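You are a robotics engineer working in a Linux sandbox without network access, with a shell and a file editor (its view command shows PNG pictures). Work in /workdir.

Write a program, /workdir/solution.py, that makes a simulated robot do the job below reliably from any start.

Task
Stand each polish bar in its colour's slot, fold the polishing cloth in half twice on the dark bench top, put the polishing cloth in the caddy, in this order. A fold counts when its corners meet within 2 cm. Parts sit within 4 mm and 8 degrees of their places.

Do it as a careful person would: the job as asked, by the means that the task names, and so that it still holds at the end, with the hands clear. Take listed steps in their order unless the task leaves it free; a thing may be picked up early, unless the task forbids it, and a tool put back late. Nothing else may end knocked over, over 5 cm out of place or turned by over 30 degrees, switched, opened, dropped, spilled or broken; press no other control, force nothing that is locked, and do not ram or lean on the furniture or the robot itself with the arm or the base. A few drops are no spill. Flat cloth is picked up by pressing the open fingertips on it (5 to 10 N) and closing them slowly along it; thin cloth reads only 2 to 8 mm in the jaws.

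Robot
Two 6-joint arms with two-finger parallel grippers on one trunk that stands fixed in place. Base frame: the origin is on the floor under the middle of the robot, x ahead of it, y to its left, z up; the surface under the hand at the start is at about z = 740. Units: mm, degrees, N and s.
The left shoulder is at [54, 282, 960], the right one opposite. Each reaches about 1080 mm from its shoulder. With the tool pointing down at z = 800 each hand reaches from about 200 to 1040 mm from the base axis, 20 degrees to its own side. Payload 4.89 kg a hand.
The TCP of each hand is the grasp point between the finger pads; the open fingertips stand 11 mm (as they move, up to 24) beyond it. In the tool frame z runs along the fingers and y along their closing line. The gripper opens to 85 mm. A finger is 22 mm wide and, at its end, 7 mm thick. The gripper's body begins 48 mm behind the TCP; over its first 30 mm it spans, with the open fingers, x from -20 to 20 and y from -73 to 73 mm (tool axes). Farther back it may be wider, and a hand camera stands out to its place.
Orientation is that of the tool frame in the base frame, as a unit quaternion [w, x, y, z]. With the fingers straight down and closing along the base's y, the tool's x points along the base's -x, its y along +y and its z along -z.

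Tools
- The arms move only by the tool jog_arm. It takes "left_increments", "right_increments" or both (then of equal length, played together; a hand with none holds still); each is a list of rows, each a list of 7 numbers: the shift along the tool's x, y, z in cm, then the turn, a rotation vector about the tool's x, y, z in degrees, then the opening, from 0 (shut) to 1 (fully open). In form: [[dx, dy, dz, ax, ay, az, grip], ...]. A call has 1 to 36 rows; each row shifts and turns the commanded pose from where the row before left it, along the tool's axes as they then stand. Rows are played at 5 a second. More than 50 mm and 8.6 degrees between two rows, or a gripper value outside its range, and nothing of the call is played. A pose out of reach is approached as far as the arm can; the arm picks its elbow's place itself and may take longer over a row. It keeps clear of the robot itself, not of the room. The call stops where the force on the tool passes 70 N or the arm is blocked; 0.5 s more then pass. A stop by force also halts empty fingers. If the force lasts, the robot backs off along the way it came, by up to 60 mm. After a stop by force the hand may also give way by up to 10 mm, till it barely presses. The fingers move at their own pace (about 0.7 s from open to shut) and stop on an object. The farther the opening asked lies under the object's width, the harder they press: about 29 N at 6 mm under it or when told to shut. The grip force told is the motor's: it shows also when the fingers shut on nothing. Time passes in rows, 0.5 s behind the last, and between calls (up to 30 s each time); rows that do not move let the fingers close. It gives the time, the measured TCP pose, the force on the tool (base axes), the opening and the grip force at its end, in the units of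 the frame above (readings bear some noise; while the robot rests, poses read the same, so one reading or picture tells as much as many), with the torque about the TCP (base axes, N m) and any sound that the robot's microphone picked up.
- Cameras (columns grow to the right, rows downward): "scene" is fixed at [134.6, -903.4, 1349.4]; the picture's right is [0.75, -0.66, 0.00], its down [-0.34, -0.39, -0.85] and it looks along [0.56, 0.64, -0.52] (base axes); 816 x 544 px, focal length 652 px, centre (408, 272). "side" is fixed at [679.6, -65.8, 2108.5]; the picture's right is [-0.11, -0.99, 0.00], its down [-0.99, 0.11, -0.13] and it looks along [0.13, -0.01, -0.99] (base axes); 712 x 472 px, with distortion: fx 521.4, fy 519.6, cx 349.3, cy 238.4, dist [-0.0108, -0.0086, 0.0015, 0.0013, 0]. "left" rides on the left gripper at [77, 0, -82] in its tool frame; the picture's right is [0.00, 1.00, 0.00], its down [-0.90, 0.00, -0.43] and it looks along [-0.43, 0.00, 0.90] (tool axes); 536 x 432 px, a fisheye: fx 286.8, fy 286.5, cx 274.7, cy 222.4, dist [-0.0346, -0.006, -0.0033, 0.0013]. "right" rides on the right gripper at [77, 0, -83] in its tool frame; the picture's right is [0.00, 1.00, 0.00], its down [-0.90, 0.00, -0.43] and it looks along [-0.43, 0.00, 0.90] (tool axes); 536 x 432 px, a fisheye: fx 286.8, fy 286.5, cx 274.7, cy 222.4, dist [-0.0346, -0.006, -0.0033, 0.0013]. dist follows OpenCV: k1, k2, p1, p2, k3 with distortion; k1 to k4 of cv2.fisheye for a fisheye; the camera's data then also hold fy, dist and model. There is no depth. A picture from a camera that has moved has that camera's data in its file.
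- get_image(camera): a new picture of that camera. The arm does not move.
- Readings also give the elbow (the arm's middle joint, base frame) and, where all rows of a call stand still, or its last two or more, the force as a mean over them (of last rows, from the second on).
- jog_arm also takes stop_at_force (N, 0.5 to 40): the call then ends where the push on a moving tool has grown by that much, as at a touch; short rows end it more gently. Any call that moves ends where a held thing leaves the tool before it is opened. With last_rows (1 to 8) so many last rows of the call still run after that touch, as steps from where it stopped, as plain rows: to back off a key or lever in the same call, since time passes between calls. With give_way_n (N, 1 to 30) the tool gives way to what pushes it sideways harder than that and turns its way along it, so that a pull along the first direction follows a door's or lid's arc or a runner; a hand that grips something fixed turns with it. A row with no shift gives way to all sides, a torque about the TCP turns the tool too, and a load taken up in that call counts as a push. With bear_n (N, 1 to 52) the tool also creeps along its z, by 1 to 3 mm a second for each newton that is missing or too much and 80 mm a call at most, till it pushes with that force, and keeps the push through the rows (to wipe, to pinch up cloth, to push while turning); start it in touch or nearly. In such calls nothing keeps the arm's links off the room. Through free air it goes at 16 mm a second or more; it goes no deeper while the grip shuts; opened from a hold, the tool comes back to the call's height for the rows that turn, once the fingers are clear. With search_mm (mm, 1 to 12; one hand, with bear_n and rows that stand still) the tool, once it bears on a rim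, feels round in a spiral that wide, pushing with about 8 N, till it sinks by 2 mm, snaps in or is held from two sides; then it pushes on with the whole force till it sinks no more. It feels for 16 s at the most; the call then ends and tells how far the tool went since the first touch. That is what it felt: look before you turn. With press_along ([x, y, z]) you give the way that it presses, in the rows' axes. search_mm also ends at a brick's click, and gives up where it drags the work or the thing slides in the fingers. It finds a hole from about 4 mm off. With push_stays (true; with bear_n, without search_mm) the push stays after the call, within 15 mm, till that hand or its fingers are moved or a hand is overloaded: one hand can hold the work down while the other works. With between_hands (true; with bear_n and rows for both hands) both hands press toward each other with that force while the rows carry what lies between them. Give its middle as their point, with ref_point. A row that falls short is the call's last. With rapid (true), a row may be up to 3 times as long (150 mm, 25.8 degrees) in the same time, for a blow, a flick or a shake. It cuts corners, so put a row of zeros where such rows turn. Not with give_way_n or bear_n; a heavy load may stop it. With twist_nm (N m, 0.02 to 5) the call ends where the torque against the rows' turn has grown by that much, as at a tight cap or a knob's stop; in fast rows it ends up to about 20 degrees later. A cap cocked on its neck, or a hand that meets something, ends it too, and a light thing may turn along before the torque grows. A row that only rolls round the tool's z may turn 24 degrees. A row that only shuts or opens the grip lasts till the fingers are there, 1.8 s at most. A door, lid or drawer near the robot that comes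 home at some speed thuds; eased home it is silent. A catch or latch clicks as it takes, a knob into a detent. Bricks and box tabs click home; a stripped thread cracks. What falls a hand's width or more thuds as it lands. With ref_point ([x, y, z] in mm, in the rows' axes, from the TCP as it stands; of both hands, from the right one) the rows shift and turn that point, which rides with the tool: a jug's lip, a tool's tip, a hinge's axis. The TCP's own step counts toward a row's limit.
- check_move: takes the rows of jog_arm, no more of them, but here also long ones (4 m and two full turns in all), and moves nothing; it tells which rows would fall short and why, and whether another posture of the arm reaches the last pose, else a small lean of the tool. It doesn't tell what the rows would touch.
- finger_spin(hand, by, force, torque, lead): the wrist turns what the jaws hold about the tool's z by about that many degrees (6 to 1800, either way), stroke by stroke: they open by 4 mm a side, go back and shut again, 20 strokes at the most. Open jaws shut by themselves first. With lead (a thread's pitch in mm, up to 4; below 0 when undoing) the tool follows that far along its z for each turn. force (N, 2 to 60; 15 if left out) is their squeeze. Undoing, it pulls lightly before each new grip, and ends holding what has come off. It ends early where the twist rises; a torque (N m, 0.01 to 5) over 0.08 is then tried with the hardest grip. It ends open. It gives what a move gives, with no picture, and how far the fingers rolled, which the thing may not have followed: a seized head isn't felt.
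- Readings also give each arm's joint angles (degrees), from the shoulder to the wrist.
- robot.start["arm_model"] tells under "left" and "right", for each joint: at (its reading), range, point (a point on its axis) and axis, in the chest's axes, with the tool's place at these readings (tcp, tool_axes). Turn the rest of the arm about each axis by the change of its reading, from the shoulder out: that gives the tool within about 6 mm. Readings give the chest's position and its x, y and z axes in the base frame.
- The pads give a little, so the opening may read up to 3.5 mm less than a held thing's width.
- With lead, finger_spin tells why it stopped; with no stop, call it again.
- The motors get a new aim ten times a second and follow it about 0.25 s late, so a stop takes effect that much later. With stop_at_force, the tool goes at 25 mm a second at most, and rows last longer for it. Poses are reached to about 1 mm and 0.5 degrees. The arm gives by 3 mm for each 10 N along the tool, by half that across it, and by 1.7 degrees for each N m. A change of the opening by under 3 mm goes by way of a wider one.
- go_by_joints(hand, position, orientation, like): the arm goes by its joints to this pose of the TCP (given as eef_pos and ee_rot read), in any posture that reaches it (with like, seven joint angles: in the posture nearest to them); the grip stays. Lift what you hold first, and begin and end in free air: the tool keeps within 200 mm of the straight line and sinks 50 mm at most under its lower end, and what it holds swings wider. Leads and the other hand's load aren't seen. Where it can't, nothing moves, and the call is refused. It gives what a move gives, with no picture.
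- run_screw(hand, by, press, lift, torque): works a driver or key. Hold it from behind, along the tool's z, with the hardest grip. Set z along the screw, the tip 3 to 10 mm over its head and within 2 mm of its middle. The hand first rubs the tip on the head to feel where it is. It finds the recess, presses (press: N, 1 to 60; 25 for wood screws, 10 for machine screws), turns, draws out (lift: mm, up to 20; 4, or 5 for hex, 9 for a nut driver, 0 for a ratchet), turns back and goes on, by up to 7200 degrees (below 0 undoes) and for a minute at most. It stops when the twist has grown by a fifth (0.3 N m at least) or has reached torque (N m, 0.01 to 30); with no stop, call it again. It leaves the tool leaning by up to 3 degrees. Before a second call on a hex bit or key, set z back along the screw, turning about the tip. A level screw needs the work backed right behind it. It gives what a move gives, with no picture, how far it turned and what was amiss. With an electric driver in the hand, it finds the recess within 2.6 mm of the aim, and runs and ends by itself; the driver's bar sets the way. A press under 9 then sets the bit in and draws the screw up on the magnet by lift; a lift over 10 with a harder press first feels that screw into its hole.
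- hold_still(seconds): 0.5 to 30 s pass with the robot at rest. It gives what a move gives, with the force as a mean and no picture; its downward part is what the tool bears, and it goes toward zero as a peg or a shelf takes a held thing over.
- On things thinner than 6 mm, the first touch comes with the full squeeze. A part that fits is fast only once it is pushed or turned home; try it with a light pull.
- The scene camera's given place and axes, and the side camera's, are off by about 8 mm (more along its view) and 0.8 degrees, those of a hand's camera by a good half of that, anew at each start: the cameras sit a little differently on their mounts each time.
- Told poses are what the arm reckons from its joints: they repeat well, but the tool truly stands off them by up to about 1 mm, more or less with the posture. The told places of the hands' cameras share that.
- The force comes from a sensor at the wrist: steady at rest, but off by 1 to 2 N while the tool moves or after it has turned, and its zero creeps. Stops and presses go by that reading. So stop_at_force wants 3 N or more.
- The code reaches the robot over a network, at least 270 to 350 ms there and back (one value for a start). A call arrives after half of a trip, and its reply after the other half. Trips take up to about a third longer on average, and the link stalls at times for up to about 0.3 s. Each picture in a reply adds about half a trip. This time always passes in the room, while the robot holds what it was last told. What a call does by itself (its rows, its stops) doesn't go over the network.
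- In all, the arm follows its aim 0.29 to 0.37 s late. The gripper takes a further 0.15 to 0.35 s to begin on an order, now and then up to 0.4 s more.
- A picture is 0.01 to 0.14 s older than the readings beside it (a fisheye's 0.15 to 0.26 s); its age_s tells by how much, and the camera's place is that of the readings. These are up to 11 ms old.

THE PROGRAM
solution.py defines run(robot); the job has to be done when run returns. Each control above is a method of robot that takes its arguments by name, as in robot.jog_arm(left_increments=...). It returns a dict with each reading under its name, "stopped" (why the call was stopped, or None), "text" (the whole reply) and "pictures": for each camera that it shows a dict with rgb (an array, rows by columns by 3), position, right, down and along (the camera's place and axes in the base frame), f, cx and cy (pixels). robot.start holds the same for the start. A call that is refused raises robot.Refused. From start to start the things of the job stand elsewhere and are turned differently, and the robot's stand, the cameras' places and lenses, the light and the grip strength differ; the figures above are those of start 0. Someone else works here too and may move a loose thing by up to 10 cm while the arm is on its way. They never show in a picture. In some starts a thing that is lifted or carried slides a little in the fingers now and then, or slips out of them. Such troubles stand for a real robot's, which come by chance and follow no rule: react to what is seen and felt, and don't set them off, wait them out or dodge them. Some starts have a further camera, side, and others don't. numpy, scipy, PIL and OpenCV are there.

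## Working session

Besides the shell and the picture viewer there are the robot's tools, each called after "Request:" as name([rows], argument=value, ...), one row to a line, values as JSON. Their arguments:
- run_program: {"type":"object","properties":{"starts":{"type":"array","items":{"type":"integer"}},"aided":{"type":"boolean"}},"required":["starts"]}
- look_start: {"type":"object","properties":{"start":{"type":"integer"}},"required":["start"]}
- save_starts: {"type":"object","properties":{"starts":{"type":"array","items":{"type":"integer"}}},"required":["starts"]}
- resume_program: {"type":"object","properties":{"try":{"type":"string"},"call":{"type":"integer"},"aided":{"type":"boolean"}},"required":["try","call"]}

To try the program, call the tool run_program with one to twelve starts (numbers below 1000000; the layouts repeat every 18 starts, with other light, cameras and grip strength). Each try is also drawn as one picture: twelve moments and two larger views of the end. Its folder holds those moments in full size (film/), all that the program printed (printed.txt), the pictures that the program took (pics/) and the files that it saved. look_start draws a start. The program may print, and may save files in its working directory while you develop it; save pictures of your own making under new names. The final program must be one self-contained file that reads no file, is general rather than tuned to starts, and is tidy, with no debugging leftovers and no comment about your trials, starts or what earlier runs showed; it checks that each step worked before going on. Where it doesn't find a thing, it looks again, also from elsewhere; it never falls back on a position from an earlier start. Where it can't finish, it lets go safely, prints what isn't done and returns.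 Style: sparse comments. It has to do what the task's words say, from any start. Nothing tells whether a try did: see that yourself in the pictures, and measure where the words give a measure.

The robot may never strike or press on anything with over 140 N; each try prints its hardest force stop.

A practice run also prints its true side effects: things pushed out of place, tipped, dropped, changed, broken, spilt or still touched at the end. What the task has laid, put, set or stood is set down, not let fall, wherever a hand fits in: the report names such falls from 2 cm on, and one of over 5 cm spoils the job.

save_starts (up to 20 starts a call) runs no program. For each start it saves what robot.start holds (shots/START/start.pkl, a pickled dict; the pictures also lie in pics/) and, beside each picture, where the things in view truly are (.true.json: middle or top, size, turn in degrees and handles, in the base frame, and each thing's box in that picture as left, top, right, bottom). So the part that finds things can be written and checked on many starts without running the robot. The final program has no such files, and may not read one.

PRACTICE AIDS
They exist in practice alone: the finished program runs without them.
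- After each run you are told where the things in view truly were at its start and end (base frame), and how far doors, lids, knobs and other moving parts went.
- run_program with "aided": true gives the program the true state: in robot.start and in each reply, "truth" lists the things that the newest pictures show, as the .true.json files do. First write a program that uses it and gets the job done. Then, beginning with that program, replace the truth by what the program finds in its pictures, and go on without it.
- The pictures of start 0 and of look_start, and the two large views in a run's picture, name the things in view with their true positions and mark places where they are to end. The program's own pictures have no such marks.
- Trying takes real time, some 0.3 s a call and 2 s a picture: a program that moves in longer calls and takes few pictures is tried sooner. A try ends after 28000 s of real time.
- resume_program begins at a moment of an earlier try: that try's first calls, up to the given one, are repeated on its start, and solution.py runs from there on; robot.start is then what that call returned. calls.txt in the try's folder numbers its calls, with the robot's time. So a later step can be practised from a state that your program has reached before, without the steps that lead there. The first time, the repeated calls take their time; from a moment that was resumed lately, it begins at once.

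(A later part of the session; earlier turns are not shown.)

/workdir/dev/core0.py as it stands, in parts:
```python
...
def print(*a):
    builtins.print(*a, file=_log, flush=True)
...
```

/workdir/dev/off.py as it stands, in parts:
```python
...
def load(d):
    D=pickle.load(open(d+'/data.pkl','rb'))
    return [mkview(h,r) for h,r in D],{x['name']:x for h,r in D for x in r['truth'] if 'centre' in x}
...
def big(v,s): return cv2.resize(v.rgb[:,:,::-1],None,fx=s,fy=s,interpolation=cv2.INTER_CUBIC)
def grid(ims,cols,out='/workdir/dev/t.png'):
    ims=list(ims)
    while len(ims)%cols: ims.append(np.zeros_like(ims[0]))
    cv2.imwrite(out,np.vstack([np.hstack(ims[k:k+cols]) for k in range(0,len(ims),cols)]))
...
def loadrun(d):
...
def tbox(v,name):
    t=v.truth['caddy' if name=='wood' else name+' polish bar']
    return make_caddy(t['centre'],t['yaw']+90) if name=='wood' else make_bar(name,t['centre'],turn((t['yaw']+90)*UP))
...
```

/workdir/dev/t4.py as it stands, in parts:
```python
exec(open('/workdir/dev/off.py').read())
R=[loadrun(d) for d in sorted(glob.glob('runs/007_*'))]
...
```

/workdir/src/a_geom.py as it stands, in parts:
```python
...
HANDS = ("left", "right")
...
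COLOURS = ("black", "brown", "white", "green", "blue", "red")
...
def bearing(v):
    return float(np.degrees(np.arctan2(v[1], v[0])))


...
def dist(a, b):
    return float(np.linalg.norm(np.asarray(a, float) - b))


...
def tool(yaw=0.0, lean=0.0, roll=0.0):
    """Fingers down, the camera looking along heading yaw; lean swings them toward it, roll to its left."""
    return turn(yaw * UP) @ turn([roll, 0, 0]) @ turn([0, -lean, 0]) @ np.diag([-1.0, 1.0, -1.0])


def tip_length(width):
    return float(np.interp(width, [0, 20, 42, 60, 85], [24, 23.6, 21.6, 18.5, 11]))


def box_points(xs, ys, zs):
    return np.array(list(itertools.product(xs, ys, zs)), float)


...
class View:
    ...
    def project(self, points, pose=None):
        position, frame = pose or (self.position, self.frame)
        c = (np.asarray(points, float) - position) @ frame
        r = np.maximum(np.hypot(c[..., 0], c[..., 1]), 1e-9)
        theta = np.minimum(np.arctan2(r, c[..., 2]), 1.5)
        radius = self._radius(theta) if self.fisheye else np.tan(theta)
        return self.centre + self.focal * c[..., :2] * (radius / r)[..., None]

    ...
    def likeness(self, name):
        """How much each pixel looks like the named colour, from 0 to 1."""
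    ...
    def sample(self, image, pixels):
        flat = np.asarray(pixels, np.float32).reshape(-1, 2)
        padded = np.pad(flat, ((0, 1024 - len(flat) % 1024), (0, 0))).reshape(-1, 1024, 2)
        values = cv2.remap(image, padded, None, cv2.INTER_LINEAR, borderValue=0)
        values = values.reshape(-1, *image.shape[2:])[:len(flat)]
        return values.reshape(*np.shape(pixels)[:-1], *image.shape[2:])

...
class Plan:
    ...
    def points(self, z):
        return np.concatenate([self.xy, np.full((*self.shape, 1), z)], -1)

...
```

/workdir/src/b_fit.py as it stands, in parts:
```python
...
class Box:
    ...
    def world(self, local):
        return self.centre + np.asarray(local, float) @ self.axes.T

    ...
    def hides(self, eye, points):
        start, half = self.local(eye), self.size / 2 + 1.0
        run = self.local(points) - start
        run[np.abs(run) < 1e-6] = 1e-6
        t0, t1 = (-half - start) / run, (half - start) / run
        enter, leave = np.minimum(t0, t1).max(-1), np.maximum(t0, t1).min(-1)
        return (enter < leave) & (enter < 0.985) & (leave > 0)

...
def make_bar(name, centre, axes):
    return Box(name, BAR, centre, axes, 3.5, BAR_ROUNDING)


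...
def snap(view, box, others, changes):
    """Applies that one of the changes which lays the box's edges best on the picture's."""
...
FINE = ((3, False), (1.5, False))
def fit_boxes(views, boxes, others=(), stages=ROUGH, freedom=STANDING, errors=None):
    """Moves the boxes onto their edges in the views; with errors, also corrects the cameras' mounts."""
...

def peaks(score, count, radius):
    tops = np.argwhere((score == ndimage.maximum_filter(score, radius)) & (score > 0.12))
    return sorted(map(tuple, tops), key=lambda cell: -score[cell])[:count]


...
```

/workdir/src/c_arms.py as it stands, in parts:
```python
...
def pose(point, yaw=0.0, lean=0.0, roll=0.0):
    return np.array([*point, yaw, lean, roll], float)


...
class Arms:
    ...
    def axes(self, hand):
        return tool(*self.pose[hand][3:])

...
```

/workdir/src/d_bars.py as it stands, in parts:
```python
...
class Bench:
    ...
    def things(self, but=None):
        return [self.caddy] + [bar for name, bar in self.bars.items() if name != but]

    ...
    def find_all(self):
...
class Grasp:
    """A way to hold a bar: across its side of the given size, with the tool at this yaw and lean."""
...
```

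```bash
cd /workdir; for s in 0 7 8 5 12 16; do echo $s $(grep '# short' runs/009_start$s/log.txt | awk '{print $3}'); done; sed -n '/===== black/,/===== brown/p' runs/009_start8/log.txt | cut -c1-150 | head -22;  grep -n -B3 -A3 'look' runs/009_start16/log.txt | grep look | cut -c1-100 | uniq -f2 | head; grep -E '====|refit' runs/009_start12/log.txt | cut -c1-150
```

```text
0 0.24 13.33 12.91 13.61 12.75 12.35
7 0.69 25.14 8.11 13.20 14.29 13.23 13.77
8 24.15 0.65 14.45 13.35 13.15 13.45
5 -0.18 12.30 13.22 13.00 13.57 12.95
12 -0.00 27.00 9.91 13.89 14.22 12.69 13.35
16 -0.06 13.81 13.23 12.63 12.13 26.26 8.73
   # ===== black
[19] t=36/66 r n=8 p=[816.3,-532.3,883.2] F=[-2.6,1.0,0.1] w=70.3 gf=0.0  
[20] look right [([[797,323,741],[864,269,746],[877,194,765],[935,363,741]],0.26,796.0)]
   # refit black[815.6, -531.2, 777.5] yaw28.4 q1.00 E[0.6, 0.8, 0.5],0.4,tilt0 black[815.8, -532.2, 777.5] yaw27.5 q1.00 E[0.8, -0.2, 0.5],-0.5,tilt0
[21] t=38/69 r n=3 p=[815.7,-530.9,848.8] F=[-2.9,1.3,0.4] w=42.6 gf=0.0  
[22] t=40/71 r n=6 p=[815.9,-531.2,823.1] F=[-0.2,-0.1,-0.1] w=42.6 gf=0.1 {'stop_at_force': 8} 
[23] t=43/74 r n=1 p=[816.0,-531.2,823.1] F=[-0.5,0.2,-0.1] w=25.8 gf=40.5  
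[24] t=45/76 r n=4 p=[815.6,-531.2,883.1] F=[-0.1,-0.1,-1.6] w=25.8 gf=41.2  
[25] t=48/82 r n=14 p=[629.1,-298.6,894.0] F=[2.4,-1.3,-0.8] w=25.8 gf=40.5  
[26] look right [([[797,323,741],[864,269,746],[877,194,765],[935,363,741]],0.26,796.0)]
   # hold black[628.8, -297.9, 848.4] yaw-0.5 q1.00 E[-0.2, 0.1, 0.4],-0.5,tilt0 [0.1, 0.6, 0.0] 0.23
   # hold black[628.6, -297.9, 848.6] yaw-0.5 q1.00 E[-0.4, 0.1, 0.6],-0.5,tilt0 [0.3, 0.6, -0.2] -0.52
   # caddy wood[785.0, -211.7, 758.0] yaw179.6 q0.93 E[0.0, 0.3, 0.0],-0.4,tilt0 wood[784.7, -212.1, 758.0] yaw179.6 q0.90 E[-0.3, -0.1, 0.0],-0.4,til
[27] t=51/89 r n=4 p=[661.9,-298.8,869.2] F=[3.0,-0.9,-1.9] w=25.8 gf=40.7  
[28] t=53/92 r n=17 p=[657.6,-298.5,855.2] F=[-0.2,-0.2,0.1] w=0.0 gf=33.0 {'stop_at_force': 7} stopped in row 9 (right hand): the held thing left the
   # short 24.15 -3
[29] t=55/94 r n=4 p=[675.6,-299.4,889.0] F=[0.2,-0.1,-0.3] w=0.0 gf=33.2  
[30] t=57/96 r n=5 p=[590.0,-269.4,959.5] F=[1.8,-1.1,-0.5] w=85.1 gf=0.1  
[31] look right [([[797,323,741],[864,269,746],[877,194,765],[935,363,741]],0.26,796.0)]
[32] t=60/102 r n=10 p=[609.2,-357.9,960.3] F=[-4.2,1.6,0.1] w=85.1 gf=0.1  
[33] look right [([[797,323,741],[864,269,746],[877,194,765],[935,363,741]],0.26,796.0)]
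[34] t=64/107 l n=9 p=[719.8,470.4,1050.1] F=[0.0,0.1,-1.7] w=85.1 gf=0.2  
3:[2] look left [([[834,371,741],[872,290,742],[862,252,773],[1020,308,741]],0.25,803.0)]
4:[3] look right [([[834,371,741],[872,290,742],[862,252,773],[1020,308,741]],0.25,803.0)]
7:[5] look left [([[834,371,741],[872,290,742],[862,252,773],[1020,308,741]],0.25,803.0)]
8:[6] look right [([[834,371,741],[872,290,742],[862,252,773],[1020,308,741]],0.25,803.0)]
11:[8] look left [([[834,371,741],[872,290,742],[862,252,773],[1020,308,741]],0.25,803.0)]
12:[9] look right [([[834,371,741],[872,290,742],[862,252,773],[1020,308,741]],0.25,803.0)]
15:[11] look left [([[834,371,741],[872,290,742],[862,252,773],[1020,308,741]],0.25,803.0)]
16:[12] look right [([[834,371,741],[872,290,742],[862,252,773],[1020,308,741]],0.25,803.0)]
19:[14] look left [([[834,371,741],[872,290,742],[862,252,773],[1020,308,741]],0.25,803.0)]
20:[15] look right [([[834,371,741],[872,290,742],[862,252,773],[1020,308,741]],0.25,803.0)]
   # ===== black
   # refit black[697.6, -38.9, 777.5] yaw8.8 q1.00 E[0.6, 0.1, 0.5],-0.2,tilt0 black[697.7, -39.1, 777.5] yaw9.1 q1.00 E[0.7, -0.1, 0.5],0.1,tilt0
   # ===== brown
   # refit brown[877.8, 118.0, 777.5] yaw105.6 q0.93 E[0.8, 0.0, 0.5],0.6,tilt0 brown[878.0, 117.8, 777.5] yaw105.2 q0.97 E[1.0, -0.2, 0.5],0.2,tilt0
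   # refit brown[750.4, 220.0, 777.5] yaw89.7 q1.00 E[0.4, -0.0, 0.5],-0.3,tilt0 brown[750.0, 220.0, 777.5] yaw90.0 q0.00 E[0.0, 0.0, 0.5],0.0,tilt0
   # refit brown[762.7, 164.7, 777.5] yaw81.1 q0.95 E[0.7, -0.3, 0.5],1.1,tilt0 brown[762.3, 164.6, 777.5] yaw80.8 q0.99 E[0.3, -0.4, 0.5],0.8,tilt0
   # ===== white
   # refit white[644.2, -232.4, 777.5] yaw72.1 q0.97 E[0.2, 0.6, 0.5],0.1,tilt0 white[644.5, -233.3, 777.5] yaw70.8 q0.92 E[0.5, -0.3, 0.5],-1.2,tilt0
   # ===== green
   # refit green[769.0, 482.8, 777.5] yaw82.1 q0.78 E[0.0, -0.2, 0.5],0.1,tilt0 green[768.7, 483.1, 777.5] yaw82.6 q0.94 E[-0.3, 0.1, 0.5],0.6,tilt0
   # refit green[719.9, 340.0, 777.5] yaw45.0 q0.97 E[-0.1, -0.0, 0.5],-0.0,tilt0 green[720.0, 340.0, 777.5] yaw45.0 q0.00 E[0.0, 0.0, 0.5],0.0,tilt0
   # ===== blue
   # refit blue[763.6, 122.6, 777.5] yaw16.1 q0.99 E[0.6, -0.4, 0.5],0.1,tilt0 blue[763.6, 122.5, 777.5] yaw16.5 q0.97 E[0.6, -0.5, 0.5],0.5,tilt0
   # ===== red
   # refit red[915.9, 187.2, 777.5] yaw13.8 q1.00 E[0.9, 0.2, 0.5],0.8,tilt0 red[916.1, 187.3, 777.5] yaw13.2 q0.98 E[1.1, 0.3, 0.5],0.2,tilt0
   # refit red[750.5, 220.3, 777.5] yaw-0.3 q1.00 E[-0.5, 0.3, 0.5],-0.3,tilt0 red[750.0, 220.0, 777.5] yaw-0.0 q0.00 E[-1.0, 0.0, 0.5],0.0,tilt0
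```

View /workdir/runs/009_start16/film.png

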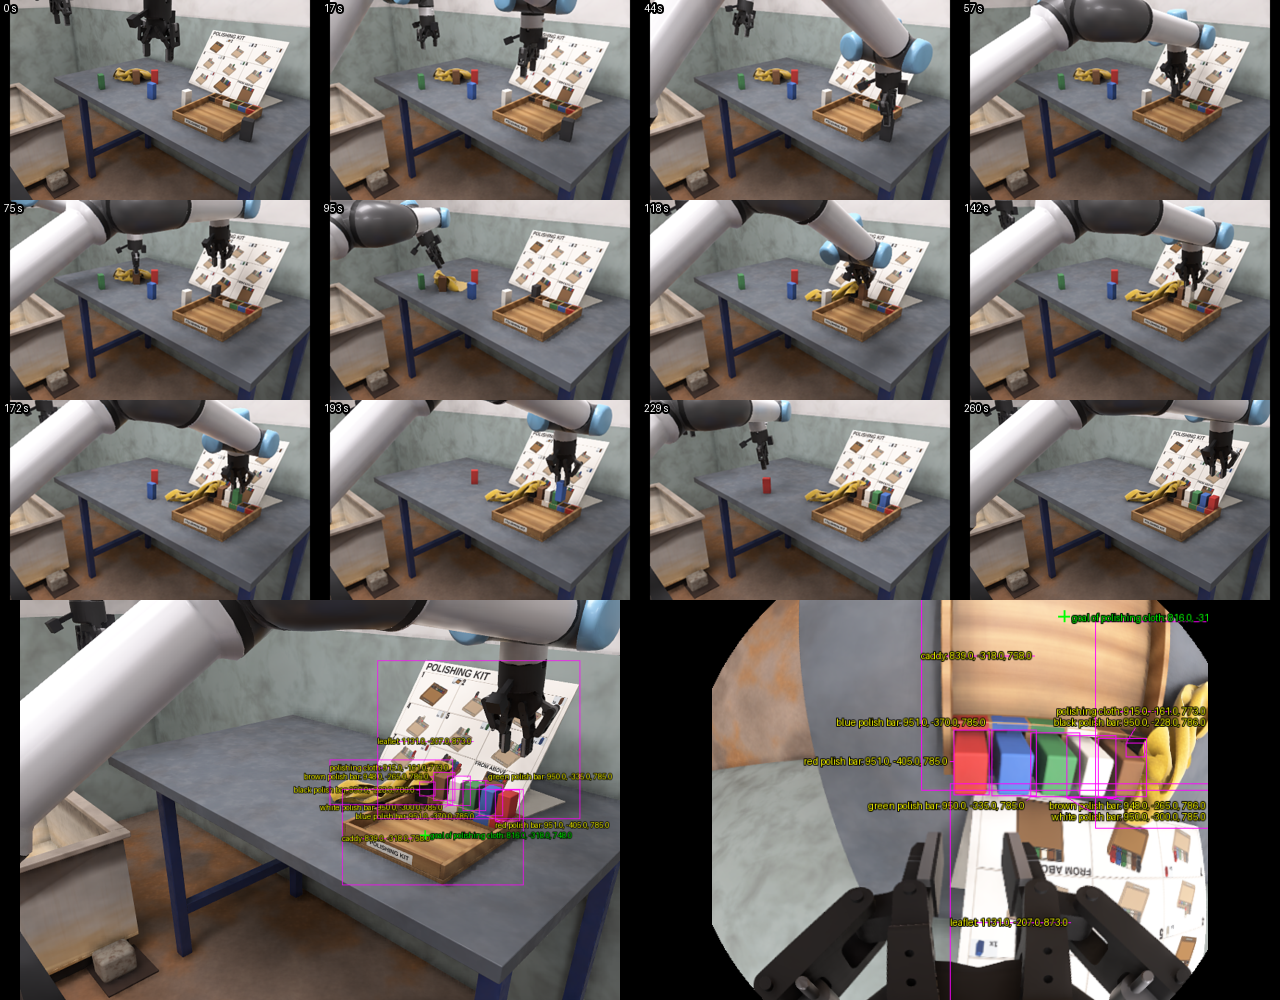

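```bash
cd /workdir; for s in 7 12 16; do grep -B7 -A9 -E 'short 2[0-9]' runs/009_start$s/log.txt | grep -v -E 'look|caddy' | cut -c1-190; echo; done; grep -h -o '"name": "leaflet"[^}]*' shots/16/pics/*.true.json | head -2 | cut -c1-200; python3 - <<'EOF'
import json,glob
for f in glob.glob('/workdir/shots/16/**/*.true.json',recursive=True):
    T=json.load(open(f)); T=T if isinstance(T,list) else T.get('things',T)
    print([ (t['centre'],t['yaw']) for t in T if t['name']=='leaflet'])
EOF
```

```text
[52] t=101/155 r n=26 p=[954.0,-368.0,893.0] F=[-1.1,-0.1,-3.3] w=26.0 gf=25.0  
   # hold brown[959.6, -367.9, 849.2] yaw-0.2 q0.88 E[-1.4, -0.9, 5.2],-0.2,tilt3 [1.5, 0.2, -0.0] -0.60
   # hold brown[961.8, -367.9, 844.6] yaw-0.2 q0.96 E[0.8, -0.9, 0.6],-0.2,tilt3 [1.6, 0.3, 5.1] -3.06
[54] t=103/160 r n=4 p=[985.8,-368.6,865.8] F=[-0.5,0.3,-2.8] w=26.0 gf=24.7  
[55] t=105/162 r n=13 p=[985.0,-368.6,854.5] F=[-0.3,-0.7,2.6] w=26.0 gf=24.8 {'stop_at_force': 7} stopped in row 5 (right hand): the force on the tool changed by as muc
   # short 25.14 12.36
[56] t=106/164 r n=4 p=[998.2,-369.0,885.4] F=[0.2,-0.8,-2.1] w=26.0 gf=25.0  
   # hold brown[1003.0, -368.5, 841.3] yaw-0.1 q0.52 E[-2.0, -0.5, 5.3],-0.1,tilt2 [0.5, 0.3, -0.0] -0.13
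   # hold brown[1005.5, -368.7, 836.7] yaw-0.1 q0.96 E[0.5, -0.7, 0.7],-0.1,tilt2 [0.3, 0.1, 5.3] -2.36
[58] t=109/168 r n=4 p=[984.5,-369.0,870.8] F=[0.6,-0.5,-1.5] w=26.0 gf=24.4  
[59] t=112/174 r n=14 p=[998.2,-369.2,842.6] F=[-2.1,1.2,-0.8] w=26.0 gf=25.2 {'stop_at_force': 7} 
   # short 8.11 7.61
[60] t=114/177 r n=1 p=[998.5,-369.3,843.0] F=[-1.2,0.0,1.7] w=30.4 gf=0.1  

[81] t=157/225 r n=19 p=[907.3,-268.2,894.3] F=[0.2,-0.3,-3.9] w=26.0 gf=23.5  
   # hold brown[908.3, -268.0, 848.8] yaw-0.2 q0.75 E[-1.7, 1.0, 3.8],-0.2,tilt0 [1.2, 0.2, 0.0] -0.14
   # hold brown[908.8, -268.1, 846.9] yaw-0.2 q0.79 E[-1.2, 0.9, 1.9],-0.2,tilt0 [1.1, 0.2, 1.9] -0.98
[83] t=160/230 r n=4 p=[939.3,-267.5,868.4] F=[-0.3,-0.4,-5.1] w=26.0 gf=23.9  
[84] t=162/234 r n=13 p=[939.1,-267.7,858.0] F=[0.5,0.0,-0.2] w=26.0 gf=24.1 {'stop_at_force': 7} stopped in row 9 (right hand): the force on the tool changed by as muc
   # short 27.00 12.83
[85] t=164/237 r n=4 p=[952.3,-267.9,888.7] F=[0.2,-0.5,-0.9] w=26.0 gf=24.0  
   # hold brown[954.2, -268.3, 843.3] yaw-0.2 q0.74 E[-0.8, -0.3, 3.3],-0.2,tilt0 [-1.0, -0.7, -0.0] -0.02
   # hold brown[954.6, -268.3, 840.9] yaw-0.2 q0.94 E[-0.4, -0.3, 0.9],-0.2,tilt0 [-1.0, -0.7, 2.4] -1.16
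[87] t=167/242 r n=4 p=[939.4,-267.7,871.0] F=[0.3,-0.3,-0.6] w=26.0 gf=23.8  
[88] t=170/248 r n=14 p=[952.7,-266.9,843.2] F=[0.2,0.3,-0.4] w=26.0 gf=23.6 {'stop_at_force': 7} 
   # short 9.91 10.60
[89] t=172/251 r n=1 p=[952.7,-267.1,843.5] F=[0.0,0.0,0.6] w=30.4 gf=0.1  

[119] t=242/466 r n=22 p=[903.0,-406.0,896.1] F=[1.2,0.4,-0.1] w=26.0 gf=37.4  
   # hold red[904.5, -406.4, 850.7] yaw-179.6 q0.86 E[-1.5, -0.4, 4.7],-0.6,tilt0 [0.8, -0.3, 0.0] -0.15
   # hold red[905.8, -406.3, 846.8] yaw-179.6 q0.94 E[-0.2, -0.3, 0.8],-0.6,tilt0 [0.1, -0.2, 4.0] 0.11
[121] t=245/472 r n=4 p=[936.7,-404.6,868.7] F=[0.7,1.2,-0.7] w=26.0 gf=36.4  
[122] t=247/475 r n=13 p=[936.1,-404.4,857.2] F=[-1.1,0.0,2.5] w=26.0 gf=36.5 {'stop_at_force': 7} stopped in row 5 (right hand): the force on the tool changed by as muc
   # short 26.26 12.89
[123] t=248/478 r n=4 p=[949.9,-405.8,886.8] F=[-0.7,-0.6,-1.2] w=26.0 gf=36.9  
   # hold red[950.4, -405.5, 841.3] yaw-179.2 q0.75 E[-1.6, -0.5, 4.3],-0.2,tilt1 [0.5, 0.4, -0.0] 0.43
   # hold red[952.8, -405.1, 836.5] yaw-179.2 q0.96 E[0.8, -0.1, -0.5],-0.2,tilt1 [-1.2, 0.8, 5.0] 1.82
[125] t=251/482 r n=5 p=[932.6,-405.5,871.9] F=[0.1,0.5,-1.2] w=26.0 gf=37.2  
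[126] t=255/490 r n=14 p=[945.9,-405.3,844.4] F=[-2.7,-0.5,-0.1] w=26.0 gf=36.5 {'stop_at_force': 7} 
   # short 8.73 8.07
[127] t=257/493 r n=1 p=[945.9,-405.3,844.5] F=[-0.4,-0.3,0.4] w=30.0 gf=0.1  

[]
[]
[]
[]
```

```bash
cd /workdir; sed -n '/===== brown/,/===== white/p' runs/009_start16/log.txt | grep -v -E 'hold|caddy' | cut -c1-120 | head -24; cat > dev/sheet.py <<'EOF'
import sys
exec(open('/workdir/dev/off.py').read())
V=loadrun(sys.argv[1]); cols=int(sys.argv[2]); s=float(sys.argv[3]); ims=[]
for n in (map(int,sys.argv[4:]) if len(sys.argv)>4 else list(V)[12:]):
    im=big(V[n],s)[::-1,::-1].copy(); cv2.putText(im,str(n),(3,16),0,.55,(255,255,255),2); ims.append(im)
grid(ims,cols)
EOF
python3 dev/sheet.py runs/009_start16 3 0.8 $(sed -n '/===== brown/,/===== white/p' runs/009_start16/log.txt | grep look | sed 's/\].*//; s/\[//' | head -3)
```

```text
   # ===== brown
[33] t=65/103 l n=8 p=[864.5,197.6,883.2] F=[-0.8,0.8,-0.3] w=70.0 gf=0.0  
[34] look left [([[834,371,741],[872,290,742],[862,252,773],[1020,308,741]],0.25,803.0)]
   # refit brown[863.8, 198.3, 777.5] yaw146.9 q0.84 E[-0.2, 0.3, 0.5],-1.1,tilt0 brown[863.7, 197.9, 777.5] yaw147.7 q0
[35] t=67/107 l n=3 p=[863.6,198.8,849.0] F=[-0.8,1.1,0.0] w=42.0 gf=0.1  
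[36] t=69/111 l n=6 p=[863.7,198.8,822.6] F=[0.2,-0.4,-0.1] w=42.0 gf=0.1 {'stop_at_force': 8} 
[37] t=75/130 l n=1 p=[863.7,198.7,822.7] F=[0.1,-0.4,-0.1] w=26.4 gf=36.4  
[38] t=77/137 l n=4 p=[863.4,197.9,883.3] F=[0.1,-0.5,-1.9] w=26.4 gf=36.5  
[39] t=82/154 l n=20 p=[750.6,160.3,867.4] F=[-0.3,0.1,-1.5] w=26.4 gf=36.5  
[39] t=82/154 r n=20 p=[559.1,-479.7,998.6] F=[-0.5,-0.4,0.3] w=30.4 gf=0.0  
[40] look left [([[823,356,745],[842,274,742],[747,197,804],[918,143,756]],0.29,846.0)]
[41] t=84/164 l n=3 p=[749.9,160.9,833.5] F=[-0.1,-0.2,-1.8] w=26.4 gf=36.9  
[42] t=86/170 l n=3 p=[750.4,160.7,823.9] F=[-0.3,-0.4,1.3] w=26.4 gf=36.8 {'stop_at_force': 5} stopped in row 3 (left h
[43] t=87/174 l n=1 p=[749.6,160.2,823.7] F=[0.0,0.0,-0.1] w=42.4 gf=0.0  
[44] t=89/177 l n=3 p=[749.5,160.4,848.6] F=[-0.1,-0.3,-1.1] w=42.4 gf=0.1  
[45] t=90/178 l n=2 p=[750.1,160.0,925.0] F=[-0.2,0.2,-0.5] w=42.4 gf=0.2  
[46] t=95/183 l n=19 p=[560.0,479.9,1001.3] F=[1.4,-0.7,0.4] w=42.4 gf=0.0  
[46] t=95/183 r n=19 p=[745.4,165.1,880.8] F=[-0.7,-1.0,-1.2] w=70.4 gf=0.1  
[47] look right [([[823,356,745],[842,274,742],[755,200,756],[918,143,756]],0.3,808.0)]
   # refit brown[747.9, 157.5, 777.5] yaw131.7 q0.59 E[-0.1, -1.5, -0.5],-3.3,tilt3 brown[750.0, 160.0, 777.5] yaw135.0 
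[48] t=97/188 r n=3 p=[743.6,161.5,846.8] F=[-0.2,-0.5,-1.2] w=42.4 gf=0.1  
[49] t=99/191 r n=6 p=[743.9,162.7,820.1] F=[0.0,-0.4,0.2] w=42.4 gf=0.0 {'stop_at_force': 8} 
[50] t=105/210 r n=1 p=[744.0,162.8,821.1] F=[0.3,0.3,2.7] w=26.8 gf=36.9  
[51] t=107/217 r n=4 p=[743.3,161.9,879.3] F=[-0.6,0.1,-1.7] w=26.8 gf=36.1  
```

View /workdir/dev/t.png

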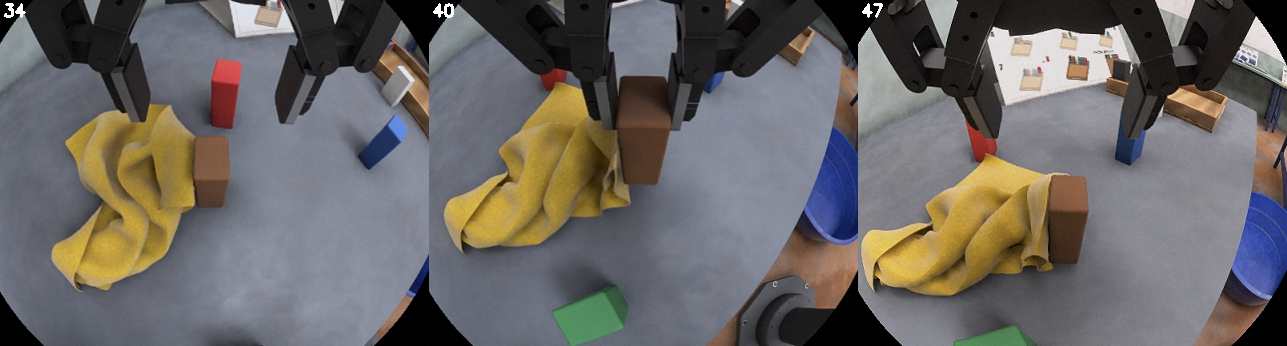

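```bash
cd /workdir; python3 - <<'EOF'
s=open('src/b_fit.py').read()
s=s.replace('''def peaks(score''','''def within_cloth(views, points, others=()):
    """Whether every view of a point shows cloth there."""
    seen, inside = np.zeros(points.shape[:-1], int), np.ones(points.shape[:-1], bool)
    for view in views:
        pixels = view.project(points)
        sees = view.sees(pixels)
        for other in others:
            sees &= ~other.hides(view.position, points)
        seen += sees
        inside &= ~sees | (view.sample(view.likeness("cloth"), pixels) > 0.15)
    return inside & (seen > 0)


def peaks(score''')
open('src/b_fit.py','w').write(s)
EOF
cat > dev/t5.py <<'EOF'
exec(open('/workdir/dev/off.py').read())
class FA:
    def __init__(s): s.errors={h:np.zeros(6) for h in HANDS}
for d in sorted(glob.glob('runs/009_*')):
    V=loadrun(d); S=list(V.values())[:12]
    a=FA(); b=Bench(a); b.survey=lambda **k:None; b.views=S
    b.find_all(); out=[]
    for n,bar in b.bars.items():
        o=[]
        for side in (1,0):
          for below in (19,30):
            g=Grasp('left',bar,side,bearing(bar.axes[:,side])+90,0)
            P=box_points((-13,-6,0,6,13),[s*(g.size/2+k) for s in (-1,1) for k in (3,7,12)],[tip_length(g.size)+below-15])
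            o.append(int(within_cloth(S,g.pose[:3]+P@tool(*g.pose[3:]).T,b.things()).sum()))
        if any(o): out.append((n,o))
    print(d,out)
EOF
python3 dev/t5.py
cat > dev/t6.py <<'EOF'
exec(open('/workdir/dev/off.py').read())
rng=np.random.default_rng(1); R={}
def hold(view,mk):
    out={}
    for key,fr,sn in (('xy',[2,1,0,0,0,0],0),('xyz',[2,1,2,0,0,0],1),('full',[2,1,2,0,2,0],2)):
        b=mk()
        if sn: snap(view,b,(),[(x,0,z,0,a,0) for x in (np.arange(-3,4) if sn==1 else range(-20,21,2)) for z in np.arange(-2,15) for a in ([0] if sn==1 else range(-24,25,3))])
        fit_boxes([view],[b],stages=FINE,freedom=np.array(fr,float)); out[key]=b
    return out
rows=[]
for d in sorted(glob.glob('runs/009_*')):
  for n,v in loadrun(d).items():
    if not 22<v.width<28: continue
    name=min(COLOURS,key=lambda c:dist(v.truth[c+' polish bar']['centre'],v.tcp) if c+' polish bar' in v.truth else 1e9)
    tb=tbox(v,name)
    for dz in (0,5):
        off=np.array([rng.uniform(-1,1),0,-dz])
        def mk():
            b=make_bar(name,tb.centre+v.axes@off,tb.axes); b.frame=v.axes; return b
        o=hold(v,mk)
        rows.append((d[-7:],n,name,dz,{k:((b.world([0,0,-37.5])-tb.world([0,0,-37.5])),b.quality) for k,b in o.items()}))
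np.set_printoptions(precision=1,suppress=True)
for dz in (0,5):
  for k in ('xy','xyz','full'):
    for br in (0,1):
      E=np.array([[*r[4][k][0],r[4][k][1]*10] for r in rows if r[3]==dz and (r[2]=='brown')==br])
      print(dz,k,'brown' if br else 'other',len(E),'mean',E.mean(0),'sd',E.std(0),'max',np.abs(E[:,:3]).max(0),'minq',E[:,3].min().round(1))
EOF
python3 dev/t6.py
```

```text
runs/009_start0 []
runs/009_start12 [('red', [0, 0, 2, 0])]
runs/009_start16 [('brown', [15, 15, 10, 5]), ('white', [0, 0, 2, 1])]
runs/009_start5 [('black', [0, 0, 1, 0])]
runs/009_start7 [('green', [0, 0, 7, 12])]
runs/009_start8 []
0 xy other 34 mean [0.1 0.1 0.  9. ] sd [0.6 0.6 0.1 1. ] max [1.6 1.1 0.3] minq 5.8
0 xy brown 9 mean [ 0.2 -0.   0.1  8.9] sd [0.5 0.6 0.2 0.8] max [1.1 1.3 0.6] minq 7.9
0 xyz other 34 mean [-0.   0.1  0.3  9.1] sd [0.7 0.6 0.8 1. ] max [1.4 1.3 2.5] minq 6.0
0 xyz brown 9 mean [ 0.2 -0.   0.4  8.9] sd [1.  0.6 0.3 0.7] max [2.3 1.3 0.9] minq 7.7
0 full other 34 mean [0.1 0.3 0.6 8.8] sd [1.7 1.  2.4 1.5] max [ 6.6  5.2 12.1] minq 2.0
0 full brown 9 mean [ 0.3 -0.   0.6  9. ] sd [1.2 0.7 0.7 0.7] max [2.9 1.2 1.7] minq 7.9
5 xy other 34 mean [-1.1  0.2  4.9  7.2] sd [1.  0.7 0.2 0.9] max [2.9 1.5 5.6] minq 5.4
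5 xy brown 9 mean [-2.1  0.1  4.7  6.6] sd [0.8 0.8 0.3 1.2] max [3.1 1.1 5. ] minq 5.0
5 xyz other 34 mean [-0.   0.1  0.5  9.2] sd [0.7 0.6 0.7 0.7] max [1.5 1.1 3.1] minq 6.2
5 xyz brown 9 mean [ 0.1 -0.   0.4  9. ] sd [1.  0.7 0.3 0.7] max [2.4 1.3 0.9] minq 7.9
5 full other 34 mean [-0.1  0.1  0.6  9. ] sd [0.8 0.6 1.2 0.9] max [2.3 1.7 4. ] minq 5.2
5 full brown 9 mean [ 0.2 -0.1  0.2  9. ] sd [1.2 0.6 0.6 0.8] max [2.8 1.3 1.1] minq 7.8
```

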